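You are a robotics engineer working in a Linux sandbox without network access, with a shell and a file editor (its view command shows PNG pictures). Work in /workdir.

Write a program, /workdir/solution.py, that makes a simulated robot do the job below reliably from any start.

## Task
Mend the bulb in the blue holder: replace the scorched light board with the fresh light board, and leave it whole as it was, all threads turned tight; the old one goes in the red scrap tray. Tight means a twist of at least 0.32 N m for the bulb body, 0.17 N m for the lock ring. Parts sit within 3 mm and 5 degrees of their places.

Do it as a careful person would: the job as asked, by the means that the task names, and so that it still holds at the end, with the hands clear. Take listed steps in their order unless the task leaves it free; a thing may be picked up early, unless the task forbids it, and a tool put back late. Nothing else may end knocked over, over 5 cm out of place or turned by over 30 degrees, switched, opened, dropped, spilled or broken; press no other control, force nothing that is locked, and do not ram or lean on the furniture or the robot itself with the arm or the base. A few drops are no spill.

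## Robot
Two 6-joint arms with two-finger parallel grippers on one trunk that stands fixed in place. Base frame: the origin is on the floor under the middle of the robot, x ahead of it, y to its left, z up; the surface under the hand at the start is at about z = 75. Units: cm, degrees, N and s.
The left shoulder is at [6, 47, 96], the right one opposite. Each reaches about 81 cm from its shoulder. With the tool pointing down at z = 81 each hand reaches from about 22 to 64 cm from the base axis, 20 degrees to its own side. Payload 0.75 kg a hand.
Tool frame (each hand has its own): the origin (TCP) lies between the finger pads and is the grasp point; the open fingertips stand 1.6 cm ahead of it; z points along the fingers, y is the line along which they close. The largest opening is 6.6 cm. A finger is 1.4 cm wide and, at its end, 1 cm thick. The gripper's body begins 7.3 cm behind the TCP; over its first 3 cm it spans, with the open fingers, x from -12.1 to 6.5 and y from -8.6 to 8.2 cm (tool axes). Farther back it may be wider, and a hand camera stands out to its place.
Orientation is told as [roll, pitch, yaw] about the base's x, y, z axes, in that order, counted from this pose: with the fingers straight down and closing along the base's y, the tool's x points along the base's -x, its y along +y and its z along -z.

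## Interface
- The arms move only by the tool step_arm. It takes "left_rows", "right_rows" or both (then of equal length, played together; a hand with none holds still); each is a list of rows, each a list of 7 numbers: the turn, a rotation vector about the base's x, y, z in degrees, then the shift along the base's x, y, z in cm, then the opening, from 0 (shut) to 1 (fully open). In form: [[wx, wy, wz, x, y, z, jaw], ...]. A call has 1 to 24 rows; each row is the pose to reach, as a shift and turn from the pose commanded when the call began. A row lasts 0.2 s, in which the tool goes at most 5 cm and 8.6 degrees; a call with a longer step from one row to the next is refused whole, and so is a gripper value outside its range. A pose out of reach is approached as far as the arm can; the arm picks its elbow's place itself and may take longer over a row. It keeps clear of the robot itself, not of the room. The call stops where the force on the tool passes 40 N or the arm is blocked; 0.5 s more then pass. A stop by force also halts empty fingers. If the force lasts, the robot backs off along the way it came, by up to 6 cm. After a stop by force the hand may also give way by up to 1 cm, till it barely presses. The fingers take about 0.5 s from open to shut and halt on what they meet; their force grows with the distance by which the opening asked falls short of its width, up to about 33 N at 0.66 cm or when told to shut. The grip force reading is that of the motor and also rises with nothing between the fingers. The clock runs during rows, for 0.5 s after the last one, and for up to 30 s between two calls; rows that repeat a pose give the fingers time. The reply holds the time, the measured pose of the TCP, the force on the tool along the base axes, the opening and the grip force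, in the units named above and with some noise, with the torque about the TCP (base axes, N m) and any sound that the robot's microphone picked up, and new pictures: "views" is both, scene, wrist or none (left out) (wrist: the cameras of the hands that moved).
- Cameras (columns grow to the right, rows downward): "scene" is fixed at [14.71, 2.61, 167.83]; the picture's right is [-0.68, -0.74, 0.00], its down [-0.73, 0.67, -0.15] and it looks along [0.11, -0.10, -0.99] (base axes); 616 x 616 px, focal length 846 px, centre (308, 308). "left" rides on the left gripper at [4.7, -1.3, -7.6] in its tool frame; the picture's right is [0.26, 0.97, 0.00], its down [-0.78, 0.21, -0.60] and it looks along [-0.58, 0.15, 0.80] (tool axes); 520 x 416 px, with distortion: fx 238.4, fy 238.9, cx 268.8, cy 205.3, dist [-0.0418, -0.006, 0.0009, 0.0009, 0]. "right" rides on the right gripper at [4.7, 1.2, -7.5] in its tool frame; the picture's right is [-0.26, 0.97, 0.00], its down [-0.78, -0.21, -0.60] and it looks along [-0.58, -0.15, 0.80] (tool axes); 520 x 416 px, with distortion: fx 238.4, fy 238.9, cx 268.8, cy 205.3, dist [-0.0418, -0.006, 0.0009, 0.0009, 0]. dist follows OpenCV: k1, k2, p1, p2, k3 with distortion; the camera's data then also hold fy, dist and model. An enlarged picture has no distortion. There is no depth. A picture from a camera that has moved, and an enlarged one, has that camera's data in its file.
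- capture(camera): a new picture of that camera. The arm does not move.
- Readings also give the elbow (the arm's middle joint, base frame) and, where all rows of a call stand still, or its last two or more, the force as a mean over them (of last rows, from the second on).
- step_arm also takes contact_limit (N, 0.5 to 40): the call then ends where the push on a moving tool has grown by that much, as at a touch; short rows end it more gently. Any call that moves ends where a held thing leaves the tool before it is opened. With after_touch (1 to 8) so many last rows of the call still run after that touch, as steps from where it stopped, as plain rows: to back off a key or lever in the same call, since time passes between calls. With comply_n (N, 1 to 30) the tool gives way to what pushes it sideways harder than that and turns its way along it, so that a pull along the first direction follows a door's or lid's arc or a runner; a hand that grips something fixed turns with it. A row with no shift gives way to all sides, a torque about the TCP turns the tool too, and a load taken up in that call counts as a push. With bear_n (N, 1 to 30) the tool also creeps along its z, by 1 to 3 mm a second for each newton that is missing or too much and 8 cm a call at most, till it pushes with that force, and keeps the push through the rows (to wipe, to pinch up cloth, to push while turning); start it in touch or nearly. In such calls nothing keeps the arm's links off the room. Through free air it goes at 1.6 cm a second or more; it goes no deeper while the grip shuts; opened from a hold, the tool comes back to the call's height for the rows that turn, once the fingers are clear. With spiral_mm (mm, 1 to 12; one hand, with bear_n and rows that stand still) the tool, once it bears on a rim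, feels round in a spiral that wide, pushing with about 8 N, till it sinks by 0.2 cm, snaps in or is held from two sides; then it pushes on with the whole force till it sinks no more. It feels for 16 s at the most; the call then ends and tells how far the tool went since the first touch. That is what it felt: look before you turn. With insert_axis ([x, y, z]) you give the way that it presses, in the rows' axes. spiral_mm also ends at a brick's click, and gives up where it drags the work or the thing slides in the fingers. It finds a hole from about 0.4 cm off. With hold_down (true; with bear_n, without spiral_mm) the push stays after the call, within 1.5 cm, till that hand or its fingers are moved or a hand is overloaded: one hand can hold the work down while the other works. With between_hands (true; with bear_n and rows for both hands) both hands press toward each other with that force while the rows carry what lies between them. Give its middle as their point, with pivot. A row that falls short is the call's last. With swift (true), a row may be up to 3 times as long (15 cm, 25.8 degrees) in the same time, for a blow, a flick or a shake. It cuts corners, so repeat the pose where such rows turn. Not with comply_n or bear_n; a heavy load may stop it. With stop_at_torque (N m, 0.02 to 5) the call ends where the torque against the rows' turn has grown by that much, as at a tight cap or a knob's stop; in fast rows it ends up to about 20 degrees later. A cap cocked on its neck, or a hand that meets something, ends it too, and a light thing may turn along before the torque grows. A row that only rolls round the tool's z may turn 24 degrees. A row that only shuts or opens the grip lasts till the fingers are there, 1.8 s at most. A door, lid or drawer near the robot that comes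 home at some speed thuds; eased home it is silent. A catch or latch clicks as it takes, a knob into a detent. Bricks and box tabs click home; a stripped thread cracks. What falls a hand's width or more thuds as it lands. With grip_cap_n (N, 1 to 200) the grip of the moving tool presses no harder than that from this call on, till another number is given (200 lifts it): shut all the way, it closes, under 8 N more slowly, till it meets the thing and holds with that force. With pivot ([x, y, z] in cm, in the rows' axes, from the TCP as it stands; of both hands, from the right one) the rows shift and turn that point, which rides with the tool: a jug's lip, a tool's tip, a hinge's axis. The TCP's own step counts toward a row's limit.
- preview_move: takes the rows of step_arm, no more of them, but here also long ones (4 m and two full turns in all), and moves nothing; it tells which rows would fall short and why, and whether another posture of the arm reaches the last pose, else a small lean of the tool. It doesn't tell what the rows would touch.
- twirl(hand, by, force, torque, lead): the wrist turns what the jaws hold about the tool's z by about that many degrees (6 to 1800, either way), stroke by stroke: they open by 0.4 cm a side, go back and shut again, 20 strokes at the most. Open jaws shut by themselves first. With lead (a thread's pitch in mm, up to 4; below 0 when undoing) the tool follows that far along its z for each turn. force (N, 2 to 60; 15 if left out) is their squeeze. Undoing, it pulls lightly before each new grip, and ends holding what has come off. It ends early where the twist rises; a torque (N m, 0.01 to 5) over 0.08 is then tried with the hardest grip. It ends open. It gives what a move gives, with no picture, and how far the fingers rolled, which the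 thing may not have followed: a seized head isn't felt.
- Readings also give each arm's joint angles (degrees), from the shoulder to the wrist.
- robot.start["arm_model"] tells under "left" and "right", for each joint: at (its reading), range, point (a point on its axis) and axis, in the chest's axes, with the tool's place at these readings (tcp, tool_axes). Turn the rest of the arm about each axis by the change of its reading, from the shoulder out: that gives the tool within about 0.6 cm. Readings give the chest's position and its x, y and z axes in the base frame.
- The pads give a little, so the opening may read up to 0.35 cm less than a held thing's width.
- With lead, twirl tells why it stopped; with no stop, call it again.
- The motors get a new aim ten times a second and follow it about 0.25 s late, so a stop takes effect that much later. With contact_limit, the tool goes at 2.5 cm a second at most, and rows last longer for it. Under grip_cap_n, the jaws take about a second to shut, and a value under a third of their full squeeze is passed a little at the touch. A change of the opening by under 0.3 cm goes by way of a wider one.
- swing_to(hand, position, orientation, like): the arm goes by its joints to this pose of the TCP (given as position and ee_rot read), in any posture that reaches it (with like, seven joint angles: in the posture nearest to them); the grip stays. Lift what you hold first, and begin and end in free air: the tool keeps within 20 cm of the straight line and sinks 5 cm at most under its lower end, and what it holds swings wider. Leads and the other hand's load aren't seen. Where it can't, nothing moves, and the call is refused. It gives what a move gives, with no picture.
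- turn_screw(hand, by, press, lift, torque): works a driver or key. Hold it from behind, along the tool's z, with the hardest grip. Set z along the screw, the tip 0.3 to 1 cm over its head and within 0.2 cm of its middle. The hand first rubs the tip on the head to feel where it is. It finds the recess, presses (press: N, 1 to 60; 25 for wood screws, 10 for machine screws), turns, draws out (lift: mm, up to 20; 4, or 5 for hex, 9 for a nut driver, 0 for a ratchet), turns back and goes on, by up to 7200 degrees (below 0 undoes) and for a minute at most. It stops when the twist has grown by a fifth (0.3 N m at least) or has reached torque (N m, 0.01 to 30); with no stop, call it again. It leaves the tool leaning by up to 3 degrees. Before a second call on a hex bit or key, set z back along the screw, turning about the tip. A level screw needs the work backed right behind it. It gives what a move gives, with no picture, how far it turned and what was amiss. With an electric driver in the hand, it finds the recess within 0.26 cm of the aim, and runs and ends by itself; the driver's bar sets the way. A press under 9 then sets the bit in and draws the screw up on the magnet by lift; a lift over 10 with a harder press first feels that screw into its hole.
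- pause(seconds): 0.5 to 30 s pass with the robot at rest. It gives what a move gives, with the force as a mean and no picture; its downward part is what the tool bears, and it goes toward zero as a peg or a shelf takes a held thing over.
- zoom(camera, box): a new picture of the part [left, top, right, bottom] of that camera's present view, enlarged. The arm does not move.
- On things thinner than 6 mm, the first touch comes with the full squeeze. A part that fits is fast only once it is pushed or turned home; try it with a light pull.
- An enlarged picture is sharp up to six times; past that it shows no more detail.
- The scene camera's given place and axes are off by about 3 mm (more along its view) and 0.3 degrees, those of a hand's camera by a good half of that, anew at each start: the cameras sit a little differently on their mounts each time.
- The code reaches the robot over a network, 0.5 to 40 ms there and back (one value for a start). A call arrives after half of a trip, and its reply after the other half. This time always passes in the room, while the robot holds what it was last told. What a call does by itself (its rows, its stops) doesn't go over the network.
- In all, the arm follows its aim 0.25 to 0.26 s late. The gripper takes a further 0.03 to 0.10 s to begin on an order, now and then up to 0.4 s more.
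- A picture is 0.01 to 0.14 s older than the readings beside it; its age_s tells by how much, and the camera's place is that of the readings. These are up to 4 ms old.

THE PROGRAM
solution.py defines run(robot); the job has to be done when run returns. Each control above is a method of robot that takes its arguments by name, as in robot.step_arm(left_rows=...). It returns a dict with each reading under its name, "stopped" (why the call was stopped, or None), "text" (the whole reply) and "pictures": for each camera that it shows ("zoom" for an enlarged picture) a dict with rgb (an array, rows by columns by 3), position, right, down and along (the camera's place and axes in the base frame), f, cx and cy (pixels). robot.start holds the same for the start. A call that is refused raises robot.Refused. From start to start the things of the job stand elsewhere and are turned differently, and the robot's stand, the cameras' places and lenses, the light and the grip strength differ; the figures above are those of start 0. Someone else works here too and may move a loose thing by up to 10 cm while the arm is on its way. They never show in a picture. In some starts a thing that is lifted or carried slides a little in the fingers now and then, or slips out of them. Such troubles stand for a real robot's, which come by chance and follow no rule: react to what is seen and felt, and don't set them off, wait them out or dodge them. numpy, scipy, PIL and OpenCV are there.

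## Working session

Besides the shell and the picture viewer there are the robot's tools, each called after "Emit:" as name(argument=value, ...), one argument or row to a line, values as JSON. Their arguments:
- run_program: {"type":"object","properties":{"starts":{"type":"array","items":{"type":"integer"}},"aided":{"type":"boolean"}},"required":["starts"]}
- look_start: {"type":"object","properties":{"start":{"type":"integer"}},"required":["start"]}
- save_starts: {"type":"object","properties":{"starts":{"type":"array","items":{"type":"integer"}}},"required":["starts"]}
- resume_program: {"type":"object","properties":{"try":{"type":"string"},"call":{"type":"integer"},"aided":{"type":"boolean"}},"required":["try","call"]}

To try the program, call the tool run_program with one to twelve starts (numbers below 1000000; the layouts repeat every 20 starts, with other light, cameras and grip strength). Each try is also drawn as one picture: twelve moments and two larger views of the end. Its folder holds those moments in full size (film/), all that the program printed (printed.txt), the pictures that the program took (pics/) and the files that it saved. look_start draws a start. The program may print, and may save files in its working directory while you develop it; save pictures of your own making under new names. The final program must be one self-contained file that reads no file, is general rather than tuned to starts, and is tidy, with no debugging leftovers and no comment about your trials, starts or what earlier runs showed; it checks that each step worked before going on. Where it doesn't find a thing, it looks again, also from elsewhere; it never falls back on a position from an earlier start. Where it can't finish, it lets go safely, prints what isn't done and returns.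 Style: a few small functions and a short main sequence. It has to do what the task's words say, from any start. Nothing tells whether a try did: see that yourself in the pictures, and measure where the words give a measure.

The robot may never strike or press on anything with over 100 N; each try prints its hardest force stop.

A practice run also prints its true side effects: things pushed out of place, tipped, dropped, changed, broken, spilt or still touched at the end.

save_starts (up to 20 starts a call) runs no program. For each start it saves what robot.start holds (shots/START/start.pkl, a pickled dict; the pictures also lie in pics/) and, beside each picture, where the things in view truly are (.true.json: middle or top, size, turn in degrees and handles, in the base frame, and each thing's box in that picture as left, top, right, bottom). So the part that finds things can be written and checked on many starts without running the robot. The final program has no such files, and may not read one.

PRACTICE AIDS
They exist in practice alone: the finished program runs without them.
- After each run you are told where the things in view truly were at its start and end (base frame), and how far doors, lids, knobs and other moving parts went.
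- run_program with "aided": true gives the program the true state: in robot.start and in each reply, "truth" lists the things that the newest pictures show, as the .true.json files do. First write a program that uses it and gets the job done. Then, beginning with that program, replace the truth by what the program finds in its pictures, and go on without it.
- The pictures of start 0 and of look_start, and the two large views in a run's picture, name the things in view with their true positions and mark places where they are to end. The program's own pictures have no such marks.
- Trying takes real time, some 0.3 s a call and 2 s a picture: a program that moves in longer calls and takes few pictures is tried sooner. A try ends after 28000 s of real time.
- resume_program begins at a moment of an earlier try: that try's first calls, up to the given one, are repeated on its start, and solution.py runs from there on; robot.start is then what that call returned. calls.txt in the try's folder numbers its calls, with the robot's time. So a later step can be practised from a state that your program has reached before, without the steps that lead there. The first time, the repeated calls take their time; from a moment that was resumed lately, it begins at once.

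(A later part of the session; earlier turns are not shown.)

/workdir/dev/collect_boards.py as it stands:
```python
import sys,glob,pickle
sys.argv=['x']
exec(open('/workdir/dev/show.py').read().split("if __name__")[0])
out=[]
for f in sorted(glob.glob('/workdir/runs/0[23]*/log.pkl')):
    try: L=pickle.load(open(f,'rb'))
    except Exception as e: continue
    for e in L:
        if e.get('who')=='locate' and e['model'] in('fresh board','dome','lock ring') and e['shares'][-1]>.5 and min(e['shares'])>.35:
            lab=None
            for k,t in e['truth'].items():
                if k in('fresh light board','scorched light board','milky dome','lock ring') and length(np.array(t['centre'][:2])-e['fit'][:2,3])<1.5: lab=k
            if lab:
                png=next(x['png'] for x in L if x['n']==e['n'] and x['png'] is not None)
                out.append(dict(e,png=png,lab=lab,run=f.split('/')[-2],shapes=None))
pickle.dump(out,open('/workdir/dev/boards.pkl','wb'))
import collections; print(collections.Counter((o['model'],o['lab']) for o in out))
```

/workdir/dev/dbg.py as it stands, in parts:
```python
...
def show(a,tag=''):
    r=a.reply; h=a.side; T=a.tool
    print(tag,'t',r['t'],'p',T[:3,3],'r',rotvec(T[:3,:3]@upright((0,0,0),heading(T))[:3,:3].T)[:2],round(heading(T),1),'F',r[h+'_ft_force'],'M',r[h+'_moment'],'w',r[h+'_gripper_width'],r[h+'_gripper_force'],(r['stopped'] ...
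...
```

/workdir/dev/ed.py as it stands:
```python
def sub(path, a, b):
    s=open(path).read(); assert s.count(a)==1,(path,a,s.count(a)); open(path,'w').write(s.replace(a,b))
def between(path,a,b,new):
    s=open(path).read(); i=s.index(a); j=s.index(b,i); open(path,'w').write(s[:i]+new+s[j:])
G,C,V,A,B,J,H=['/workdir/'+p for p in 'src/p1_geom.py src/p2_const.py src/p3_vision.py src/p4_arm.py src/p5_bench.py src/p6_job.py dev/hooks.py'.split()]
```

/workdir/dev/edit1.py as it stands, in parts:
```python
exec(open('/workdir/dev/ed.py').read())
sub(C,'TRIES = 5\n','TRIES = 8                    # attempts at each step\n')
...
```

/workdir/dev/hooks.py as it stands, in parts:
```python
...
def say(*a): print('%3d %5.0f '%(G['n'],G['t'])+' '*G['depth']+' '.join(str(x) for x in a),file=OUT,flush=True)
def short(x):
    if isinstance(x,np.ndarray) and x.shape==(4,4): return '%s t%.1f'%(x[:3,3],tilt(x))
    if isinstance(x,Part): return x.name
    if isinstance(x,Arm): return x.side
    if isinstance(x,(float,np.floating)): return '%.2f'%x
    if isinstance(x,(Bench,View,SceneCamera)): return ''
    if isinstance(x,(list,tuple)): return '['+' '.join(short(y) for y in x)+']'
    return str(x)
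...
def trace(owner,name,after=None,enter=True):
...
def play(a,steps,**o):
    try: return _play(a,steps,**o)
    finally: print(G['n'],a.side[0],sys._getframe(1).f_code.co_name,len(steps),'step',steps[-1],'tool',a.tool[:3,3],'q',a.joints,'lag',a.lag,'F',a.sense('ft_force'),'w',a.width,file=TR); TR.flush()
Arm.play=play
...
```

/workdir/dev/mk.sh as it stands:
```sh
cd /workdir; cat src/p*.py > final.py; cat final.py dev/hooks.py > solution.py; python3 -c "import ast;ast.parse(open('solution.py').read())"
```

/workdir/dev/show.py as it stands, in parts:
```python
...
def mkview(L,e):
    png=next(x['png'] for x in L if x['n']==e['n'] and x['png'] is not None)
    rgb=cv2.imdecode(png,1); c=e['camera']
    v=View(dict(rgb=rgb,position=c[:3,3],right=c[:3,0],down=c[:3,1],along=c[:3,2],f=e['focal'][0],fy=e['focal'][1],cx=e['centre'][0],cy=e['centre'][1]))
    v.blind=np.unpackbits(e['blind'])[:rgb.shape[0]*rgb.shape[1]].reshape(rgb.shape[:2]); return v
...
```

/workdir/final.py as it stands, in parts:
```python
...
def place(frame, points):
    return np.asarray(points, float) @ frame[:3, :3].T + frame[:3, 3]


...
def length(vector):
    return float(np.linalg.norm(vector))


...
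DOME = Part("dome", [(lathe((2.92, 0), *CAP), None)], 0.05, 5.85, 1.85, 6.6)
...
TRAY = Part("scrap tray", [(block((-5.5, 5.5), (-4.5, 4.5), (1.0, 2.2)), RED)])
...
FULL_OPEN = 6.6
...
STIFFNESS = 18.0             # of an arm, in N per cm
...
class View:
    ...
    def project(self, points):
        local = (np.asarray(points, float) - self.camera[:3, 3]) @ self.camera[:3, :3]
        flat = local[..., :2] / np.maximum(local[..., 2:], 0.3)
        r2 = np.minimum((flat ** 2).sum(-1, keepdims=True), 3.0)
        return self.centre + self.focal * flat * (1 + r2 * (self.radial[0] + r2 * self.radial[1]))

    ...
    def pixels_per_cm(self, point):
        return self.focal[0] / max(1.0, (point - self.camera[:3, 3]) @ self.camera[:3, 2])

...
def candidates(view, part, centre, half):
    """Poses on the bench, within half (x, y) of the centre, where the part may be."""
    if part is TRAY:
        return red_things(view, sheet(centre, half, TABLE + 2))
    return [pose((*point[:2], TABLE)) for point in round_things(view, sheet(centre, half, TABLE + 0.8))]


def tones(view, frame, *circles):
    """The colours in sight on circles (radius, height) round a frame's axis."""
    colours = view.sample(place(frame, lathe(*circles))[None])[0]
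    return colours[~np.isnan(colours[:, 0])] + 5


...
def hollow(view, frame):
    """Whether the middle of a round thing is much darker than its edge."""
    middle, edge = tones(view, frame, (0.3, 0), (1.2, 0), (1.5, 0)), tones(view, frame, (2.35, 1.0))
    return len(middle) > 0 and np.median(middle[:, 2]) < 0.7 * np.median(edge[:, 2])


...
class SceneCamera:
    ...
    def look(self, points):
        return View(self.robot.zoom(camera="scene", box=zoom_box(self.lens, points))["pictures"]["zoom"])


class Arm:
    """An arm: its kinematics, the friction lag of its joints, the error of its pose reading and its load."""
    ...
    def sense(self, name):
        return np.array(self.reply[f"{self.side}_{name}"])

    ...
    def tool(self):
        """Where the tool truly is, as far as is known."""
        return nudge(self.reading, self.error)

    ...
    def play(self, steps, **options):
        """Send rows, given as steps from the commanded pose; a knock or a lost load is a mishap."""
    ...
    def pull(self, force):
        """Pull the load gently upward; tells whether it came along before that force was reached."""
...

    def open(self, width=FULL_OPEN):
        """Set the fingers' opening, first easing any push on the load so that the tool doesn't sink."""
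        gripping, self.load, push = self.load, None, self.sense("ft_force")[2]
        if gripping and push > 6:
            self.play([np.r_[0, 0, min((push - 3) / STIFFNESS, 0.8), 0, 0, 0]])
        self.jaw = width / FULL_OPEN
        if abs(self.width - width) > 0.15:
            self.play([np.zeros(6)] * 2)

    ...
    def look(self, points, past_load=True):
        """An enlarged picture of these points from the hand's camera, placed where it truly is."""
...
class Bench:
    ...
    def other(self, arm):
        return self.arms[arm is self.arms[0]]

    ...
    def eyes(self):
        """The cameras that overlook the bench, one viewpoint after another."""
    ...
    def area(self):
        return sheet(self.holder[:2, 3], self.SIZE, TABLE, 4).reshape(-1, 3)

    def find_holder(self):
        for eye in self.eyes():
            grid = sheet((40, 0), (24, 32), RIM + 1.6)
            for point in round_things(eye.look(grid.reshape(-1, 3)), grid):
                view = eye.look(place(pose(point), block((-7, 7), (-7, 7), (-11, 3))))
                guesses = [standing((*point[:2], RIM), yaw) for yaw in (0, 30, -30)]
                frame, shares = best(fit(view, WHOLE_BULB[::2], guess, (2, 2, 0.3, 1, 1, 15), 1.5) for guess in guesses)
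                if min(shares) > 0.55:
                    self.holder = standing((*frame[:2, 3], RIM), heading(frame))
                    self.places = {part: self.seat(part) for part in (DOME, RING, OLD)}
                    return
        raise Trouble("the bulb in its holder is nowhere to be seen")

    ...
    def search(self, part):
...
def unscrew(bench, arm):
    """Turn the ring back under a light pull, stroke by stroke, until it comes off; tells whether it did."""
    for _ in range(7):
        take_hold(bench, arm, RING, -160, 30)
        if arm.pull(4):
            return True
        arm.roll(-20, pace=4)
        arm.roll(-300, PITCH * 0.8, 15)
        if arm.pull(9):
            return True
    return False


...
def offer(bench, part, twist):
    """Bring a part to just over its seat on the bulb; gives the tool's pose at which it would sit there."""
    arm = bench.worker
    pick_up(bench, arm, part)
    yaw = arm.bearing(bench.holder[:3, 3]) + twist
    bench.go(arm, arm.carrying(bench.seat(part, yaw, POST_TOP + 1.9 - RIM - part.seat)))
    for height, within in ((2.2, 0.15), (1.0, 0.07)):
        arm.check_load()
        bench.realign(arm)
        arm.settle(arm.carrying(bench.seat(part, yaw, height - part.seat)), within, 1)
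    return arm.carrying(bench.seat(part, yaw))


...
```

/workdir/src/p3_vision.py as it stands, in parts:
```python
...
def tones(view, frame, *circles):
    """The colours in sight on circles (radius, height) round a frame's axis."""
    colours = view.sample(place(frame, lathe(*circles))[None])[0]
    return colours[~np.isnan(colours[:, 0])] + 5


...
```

View /workdir/pics/show.png

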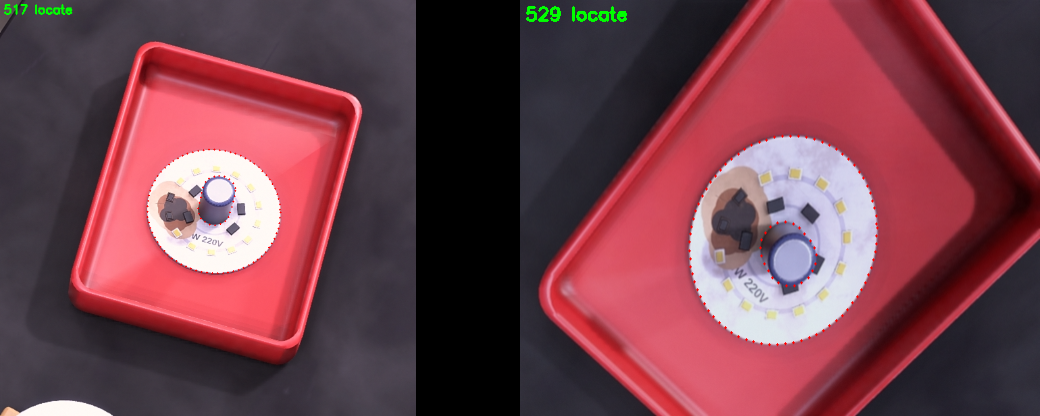

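```bash
cd /workdir && sed -i "s#runs/0\[23\]\*#runs/0[234]*#" dev/collect_boards.py && python3 dev/collect_boards.py && cat > /tmp/t.py <<'E'
import sys,pickle
sys.argv=['x']
exec(open('/workdir/dev/show.py').read().split("if __name__")[0])
O=pickle.load(open('/workdir/dev/boards.pkl','rb'))
res={}
for e in O:
    v=mkview([e],e); f=e['fit']; far=length(v.camera[:3,3]-f[:3,3])>22
    if not far: continue
    for name,circ,pc in (('now',((0.3, 0), (1.2, 0), (1.5, 0)),50),('a',((.7,.5),(1.3,.5)),75),('b',((1.0,.6),(1.4,.6)),75),('c',((1.0,.6),(1.4,.6)),85)):
        m,ed=tones(v,f,*circ),tones(v,f,(2.35,1.0))
        res.setdefault(name,{}).setdefault(e['lab'],[]).append(np.percentile(m[:,2],pc)/np.median(ed[:,2]))
for k in res:
    for lab,x in res[k].items(): print(k,lab[:10],len(x),np.round(np.percentile(x,[0,5,50,95,100]),2))
E
python3 /tmp/t.py
python3 - <<'E'
import glob,re,numpy as np
def F(l): return float(re.search(r'F \[(.*?)\]',l)[1].split()[2])
def Z(l): return float(re.search(r'tool \[(.*?)\]',l)[1].split()[2])
def S(l): return [float(x) for x in re.search(r'step \[(.*?)\]',l)[1].split()]
k=[];rows=[]
for f in sorted(glob.glob('/workdir/runs/03[345]*/trace.txt')+glob.glob('/workdir/runs/041*/trace.txt')):
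    L=open(f).read().splitlines()
    for i,l in enumerate(L):
        if ' open 1 ' in l: k.append((F(L[i-1])-F(l))/S(l)[2])
        if ' roll 20 ' in l and ' roll 5 ' in L[i-1]: rows.append((F(L[i-2]),F(L[i-1]),F(l),Z(l)-Z(L[i-2]),Z(L[i-2])))
print('stiffness',np.round(np.percentile(k,[5,25,50,75,95]),1))
r=np.array(rows); print(len(r)); 
for j in range(5): print(np.round(np.percentile(r[:,j],[0,5,25,50,75,95,100]),2))
E
```

```text
Counter({('fresh board', 'fresh light board'): 184, ('lock ring', 'lock ring'): 142, ('fresh board', 'scorched light board'): 141, ('dome', 'milky dome'): 111})
now fresh ligh 59 [0.83 0.87 1.   1.   1.01]
now lock ring 17 [0.26 0.26 0.27 0.34 0.35]
now scorched l 62 [0.63 0.69 0.83 0.99 1.  ]
now milky dome 3 [1.01 1.01 1.05 1.18 1.19]
a fresh ligh 59 [0.95 0.97 1.   1.   1.03]
a lock ring 17 [0.26 0.26 0.28 0.36 0.37]
a scorched l 62 [0.87 0.92 1.   1.21 1.33]
a milky dome 3 [1.01 1.01 1.05 1.21 1.23]
b fresh ligh 59 [0.97 0.99 1.   1.   1.03]
b lock ring 17 [0.26 0.26 0.27 0.35 0.35]
b scorched l 62 [0.95 0.97 1.   1.23 1.41]
b milky dome 3 [1.01 1.01 1.05 1.22 1.24]
c fresh ligh 59 [0.99 1.   1.   1.   1.03]
c lock ring 17 [0.26 0.27 0.28 0.36 0.36]
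c scorched l 62 [0.99 1.   1.   1.25 1.47]
c milky dome 3 [1.01 1.01 1.05 1.22 1.24]
stiffness [ 3.3  8.2 11.4 14.8 22. ]
126
[-24.2  -20.92 -17.5  -14.65 -11.12  -4.8   -4.2 ]
[-24.   -18.35 -16.1  -14.15  -9.52  -0.85   3.5 ]
[-18.4  -15.92 -11.85  -8.5   -2.     0.55   3.6 ]
[0.04 0.12 0.18 0.25 0.68 1.16 1.62]
[86.21 86.27 86.37 86.44 86.51 86.6  86.81]
```

```bash
cd /workdir && grep -E "^(41[1-9]|46[3-9]|47[0-2]) " runs/041_start286/trace.txt | sed -E 's/ +/ /g' | cut -c1-220; grep -E "^ *(46[2-6])[ :.]" runs/041_start286/calls.txt | cut -c1-700; grep "TEXT" runs/041_start286/log.txt
```

```text
411 r roll 1 step [ 0. 0. 0. -0.06 -0.01 -2.5 ] tool [45.97 -4.87 86.54] q [ 46.27 58.59 31.38 0.63 91.87 -118.1 ] lag [-1.39 1.2 1. -1.31 -1. 1. ] F [-9.9 -9.7 2.5] w 4.99
412 r roll 1 step [ 0. 0. 0. -0.06 -0.01 -2.5 ] tool [45.96 -4.87 86.54] q [ 46.28 58.52 31.51 0.59 91.8 -116.29] lag [-1.39 1.2 1. -1.31 -1. 1. ] F [-0.6 -2.6 4.9] w 4.99
413 r open 2 step [0. 0. 0. 0. 0. 0.] tool [45.96 -4.87 86.42] q [ 46.26 58.45 31.89 0.66 91.42 -116.4 ] lag [-1.39 0.05 1. -1.31 -1. 1. ] F [7.5 7.5 1.3] w 6.6
414 r shift 2 step [-0.21 -0.03 4.73 2.57 -1.82 -0.02] tool [45.73 -5.05 89.34] q [ 46.19 53.77 35.38 0.97 90.68 -116.57] lag [-1.39 -1.2 1. 1. 1. 1. ] F [12.8 13. -0.7] w 6.6
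415 r roll 6 step [ 0. 0. 0. 1.1 3.98 -116.53] tool [45.93 -5.26 90.81] q [46.26 53.6 32.88 -0.01 93.17 0.11] lag [-1.13 1.1 1. 1. -1. 1. ] F [-10.8 -10.7 -1.8] w 6.6
416 r shift 17 step [-19.2 -35.9 11.23 -1.24 1.79 -27.58] tool [ 27.07 -40.53 102.79] q [ 17.15 -25.3 120.76 -0.19 85.68 -1.29] lag [-1.13 -1.2 1. -1. 1. -1. ] F [5.5 1.8 1.3] w 6.6
418 r roll 6 step [ 0. 0. 0. -0. -0. 115.8] tool [ 26.96 -41.03 101.7 ] q [ 15.81 -25.79 123.21 0. 83.33 -115.52] lag [-1. -0.48 1. 1.18 1. -1. ] F [3.3 1. 2.2] w 6.6
419 r shift 17 step [ 19.19 36.36 -11.07 1.85 -0.89 33.92] tool [46.23 -4.86 89.92] q [ 45.95 55.35 31.21 1. 92.79 -119.57] lag [ 1. 0.81 -1. 1.18 1. -1. ] F [-10.8 -10.1 -2.1] w 6.6
463 r open 2 step [0. 0. 0. 0. 0. 0.] tool [45.92 -5.13 86.3 ] q [46.14 54.71 39.37 0.62 85.57 -2.28] lag [-0.84 0.12 1. -0.23 -1. -0.68] F [-0.4 0.5 -0.5] w 6.6
464 r shift 4 step [-0.05 -0.05 7.85 2.5 -2.3 -0.04] tool [47.16 -7.06 91.65] q [44.17 52.4 33.59 -0.1 93.6 -2.39] lag [-0.84 -0.62 -1. -0.23 1. -0.68] F [ 0.8 1.1 -2.8] w 6.6
465 r shift 2 step [-1.35 2.43 1.07 3.17 -1.04 4.94] tool [45.72 -4.53 93. ] q [46.39 51.2 33.39 1.51 91.68 -4.91] lag [ 1. -0.84 -1. 1. -1. -1. ] F [8.9 9. 0.4] w 6.6
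468 r shift 1 step [ 0.45 -0.85 -2.24 -2.47 2.03 -3.56] tool [46.22 -5.33 92.44] q [45.55 52.13 32.62 1.4 92.91 -2.32] lag [-1. 0.88 -2. -1. 1. 1. ] F [-3.9 -4.2 0.2] w 6.6
469 r shift 3 step [-0.25 0.7 -4.14 -1.59 1.24 0.89] tool [46.11 -4.78 88.47] q [46.13 55.91 32.9 1.02 90.68 -2.3 ] lag [ 1. 1.2 -1. -1.64 -1. 1. ] F [-4.1 -3.8 1.9] w 6.6
470 r shift 1 step [-0.16 -0.27 -0. -0.77 0.47 -0.01] tool [45.93 -4.96 88.18] q [46.14 56.57 32.17 1. 91.87 -2.59] lag [ 1. 0.81 1. -1. 1. -0.18] F [-11.5 -11.7 -2.2] w 6.6
472 r shift 1 step [ 0.05 -0.1 -0.88 -0.32 -0.09 -0.01] tool [45.89 -5. 87.5 ] q [46.14 56.56 33.51 0.84 90.63 -2.6 ] lag [ 0.94 0.64 1. -2. -1. 1.31] F [3.6 3.4 2.2] w 6.6
462 454.0 s step_arm
463 455.9 s step_arm
464 457.3 s step_arm
465 458.2 s step_arm
466 458.2 s zoom
413   407  TEXT right hand out of reach, approached as far as the arm can: row 1 (row 1: the arm is stretched; short by 0.0 cm and 4.0 degrees)
```

```bash
cd /workdir && python3 - <<'E'
exec(open('/workdir/dev/ed.py').read())
sub(V,'''    middle, edge = tones(view, frame, (0.3, 0), (1.2, 0), (1.5, 0)), tones(view, frame, (2.35, 1.0))
    return len(middle) > 0 and np.median(middle[:, 2]) < 0.7 * np.median(edge[:, 2])
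''','''    middle, edge = tones(view, frame, (1.0, 0.6), (1.4, 0.6)), tones(view, frame, (2.35, 1.0))
    return min(len(middle), len(edge)) > 0 and np.percentile(middle[:, 2], 75) < 0.65 * np.median(edge[:, 2])
''')
sub(V,'''def tones(view, frame, *circles):''','''def in_line(view, frame, other):
    """Whether parts at these two poses would cover each other in a view."""
    here, there = (view.project(place(each, (0, 0, 1))) for each in (frame, other))
    return length(here - there) < 2.8 * view.pixels_per_cm(other[:3, 3])


def tones(view, frame, *circles):''')
sub(B,'''        for eye in self.eyes():
            for guess in candidates(eye.look(self.area()), part, self.holder[:2, 3], self.SIZE):
                frame = recognise''','''        """Look for a part on the bench, away from the things that are known, and on the bulb."""
        known = [self.holder] + [frame for other, frame in self.places.items() if other is not TRAY]
        for eye in self.eyes():
            view = eye.look(self.area())
            for guess in candidates(view, part, self.holder[:2, 3], self.SIZE):
                if part is not TRAY and any(in_line(view, guess, frame) for frame in known):
                    continue
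                frame = recognise''')
sub(A,'''    def open(self, width=FULL_OPEN):
        """Set the fingers' opening, first easing any push on the load so that the tool doesn't sink."""
        gripping, self.load, push = self.load, None, self.sense("ft_force")[2]
        if gripping and push > 6:
            self.play([np.r_[0, 0, min((push - 3) / STIFFNESS, 0.8), 0, 0, 0]])
''','''    def ease(self, force):
        """Take back what the tool pushes or pulls with beyond about this force."""
        push = self.sense("ft_force")[2]
        if abs(push) > force + 3:
            self.play([np.r_[0, 0, np.sign(push) * min((abs(push) - force) / STIFFNESS, 0.9), 0, 0, 0]])

    def open(self, width=FULL_OPEN):
        """Set the fingers' opening, first easing the force on the load so that the tool doesn't jump."""
        gripping, self.load = self.load, None
        if gripping:
            self.ease(3)
''')
sub(B,'''        if arm.pull(4):
            return True
''','''        if arm.pull(4):
            return True
        arm.ease(6)
''')
sub(J,'''    for height, within in ((2.2, 0.15), (1.0, 0.07)):
''','''    lowest = 1.8 if part is DOME else 1.0        # the dome has to pass round the ring
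    for height, within in ((lowest + 1.2, 0.15), (lowest, 0.07)):
''')
E
sh dev/mk.sh; grep -n "def search" -A18 final.py
```

```text
757:    def search(self, part):
758-        """Look for a part on the bench, away from the things that are known, and on the bulb."""
759-        known = [self.holder] + [frame for other, frame in self.places.items() if other is not TRAY]
760-        for eye in self.eyes():
761-            view = eye.look(self.area())
762-            for guess in candidates(view, part, self.holder[:2, 3], self.SIZE):
763-                if part is not TRAY and any(in_line(view, guess, frame) for frame in known):
764-                    continue
765-                frame = recognise(eye.look(around(guess, 8 if part is TRAY else 5)), part, guess)
766-                if frame is not None:
767-                    return frame
768-            frame = self.on_bulb(part) if eye is self.scene and self.worker and part is not TRAY else None
769-            if frame is not None:
770-                return frame
771-        raise Trouble(f"the {part.name} is nowhere to be seen")
772-
773-    def on_bulb(self, part):
774-        """Look at the bulb from just above: the pose of the part on it, or None if it isn't there."""
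775-        arm = self.worker
```

```bash
cd /workdir && cat > dev/drop.py <<'E'

# ======== DEV: test of the recovery, by letting a load go on the way
_play2=Arm.play
def play2(a,steps,**o):
    if 'rng' not in G:
        G['rng']=np.random.default_rng(int(abs(a.robot.start['left_position'][0])*1000+abs(a.robot.start['right_position'][2])*100)+SEED); G['carry']=0
        G['drops']=set(G['rng'].choice(24,NDROP,replace=False).tolist()); say('DROPS',G['drops'])
    if a.load and length(steps[-1][:3])>3.2 and len(steps)>=2 and len(steps)<19 and a.tool[2,3]>78:
        G['carry']+=1
        if G['carry']-1 in G['drops']:
            k=int(G['rng'].integers(0,len(steps))); real=a.robot.step_arm; wide=a.load.opening/6.6
            def fake(**kw):
                key=a.side+'_rows'; rows=[list(r) for r in kw[key]]; rows+= [list(rows[-1]) for _ in range(5)]
                for r in rows[k:k+2]: r[6]=wide
                say('DROP',a.load.name,'row',k,'of',len(steps),'from',short(a.tool),'step',steps[-1][:3]); print(G['n'],'(test drop of the %s)'%a.load.name)
                return real(**{**kw,key:rows})
            a.robot.step_arm=fake
            try: return _play2(a,steps,**o)
            finally: del a.robot.step_arm
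    return _play2(a,steps,**o)
Arm.play=play2
SEED,NDROP=0,2
E
cat final.py dev/hooks.py dev/drop.py > solution.py; sed -i 's/sys._getframe(1).f_code.co_name,len(steps)/sys._getframe(2 if "drops" in G else 1).f_code.co_name,len(steps)/' solution.py; python3 -c "import ast;ast.parse(open('solution.py').read())"
```

```text
(no output)
```

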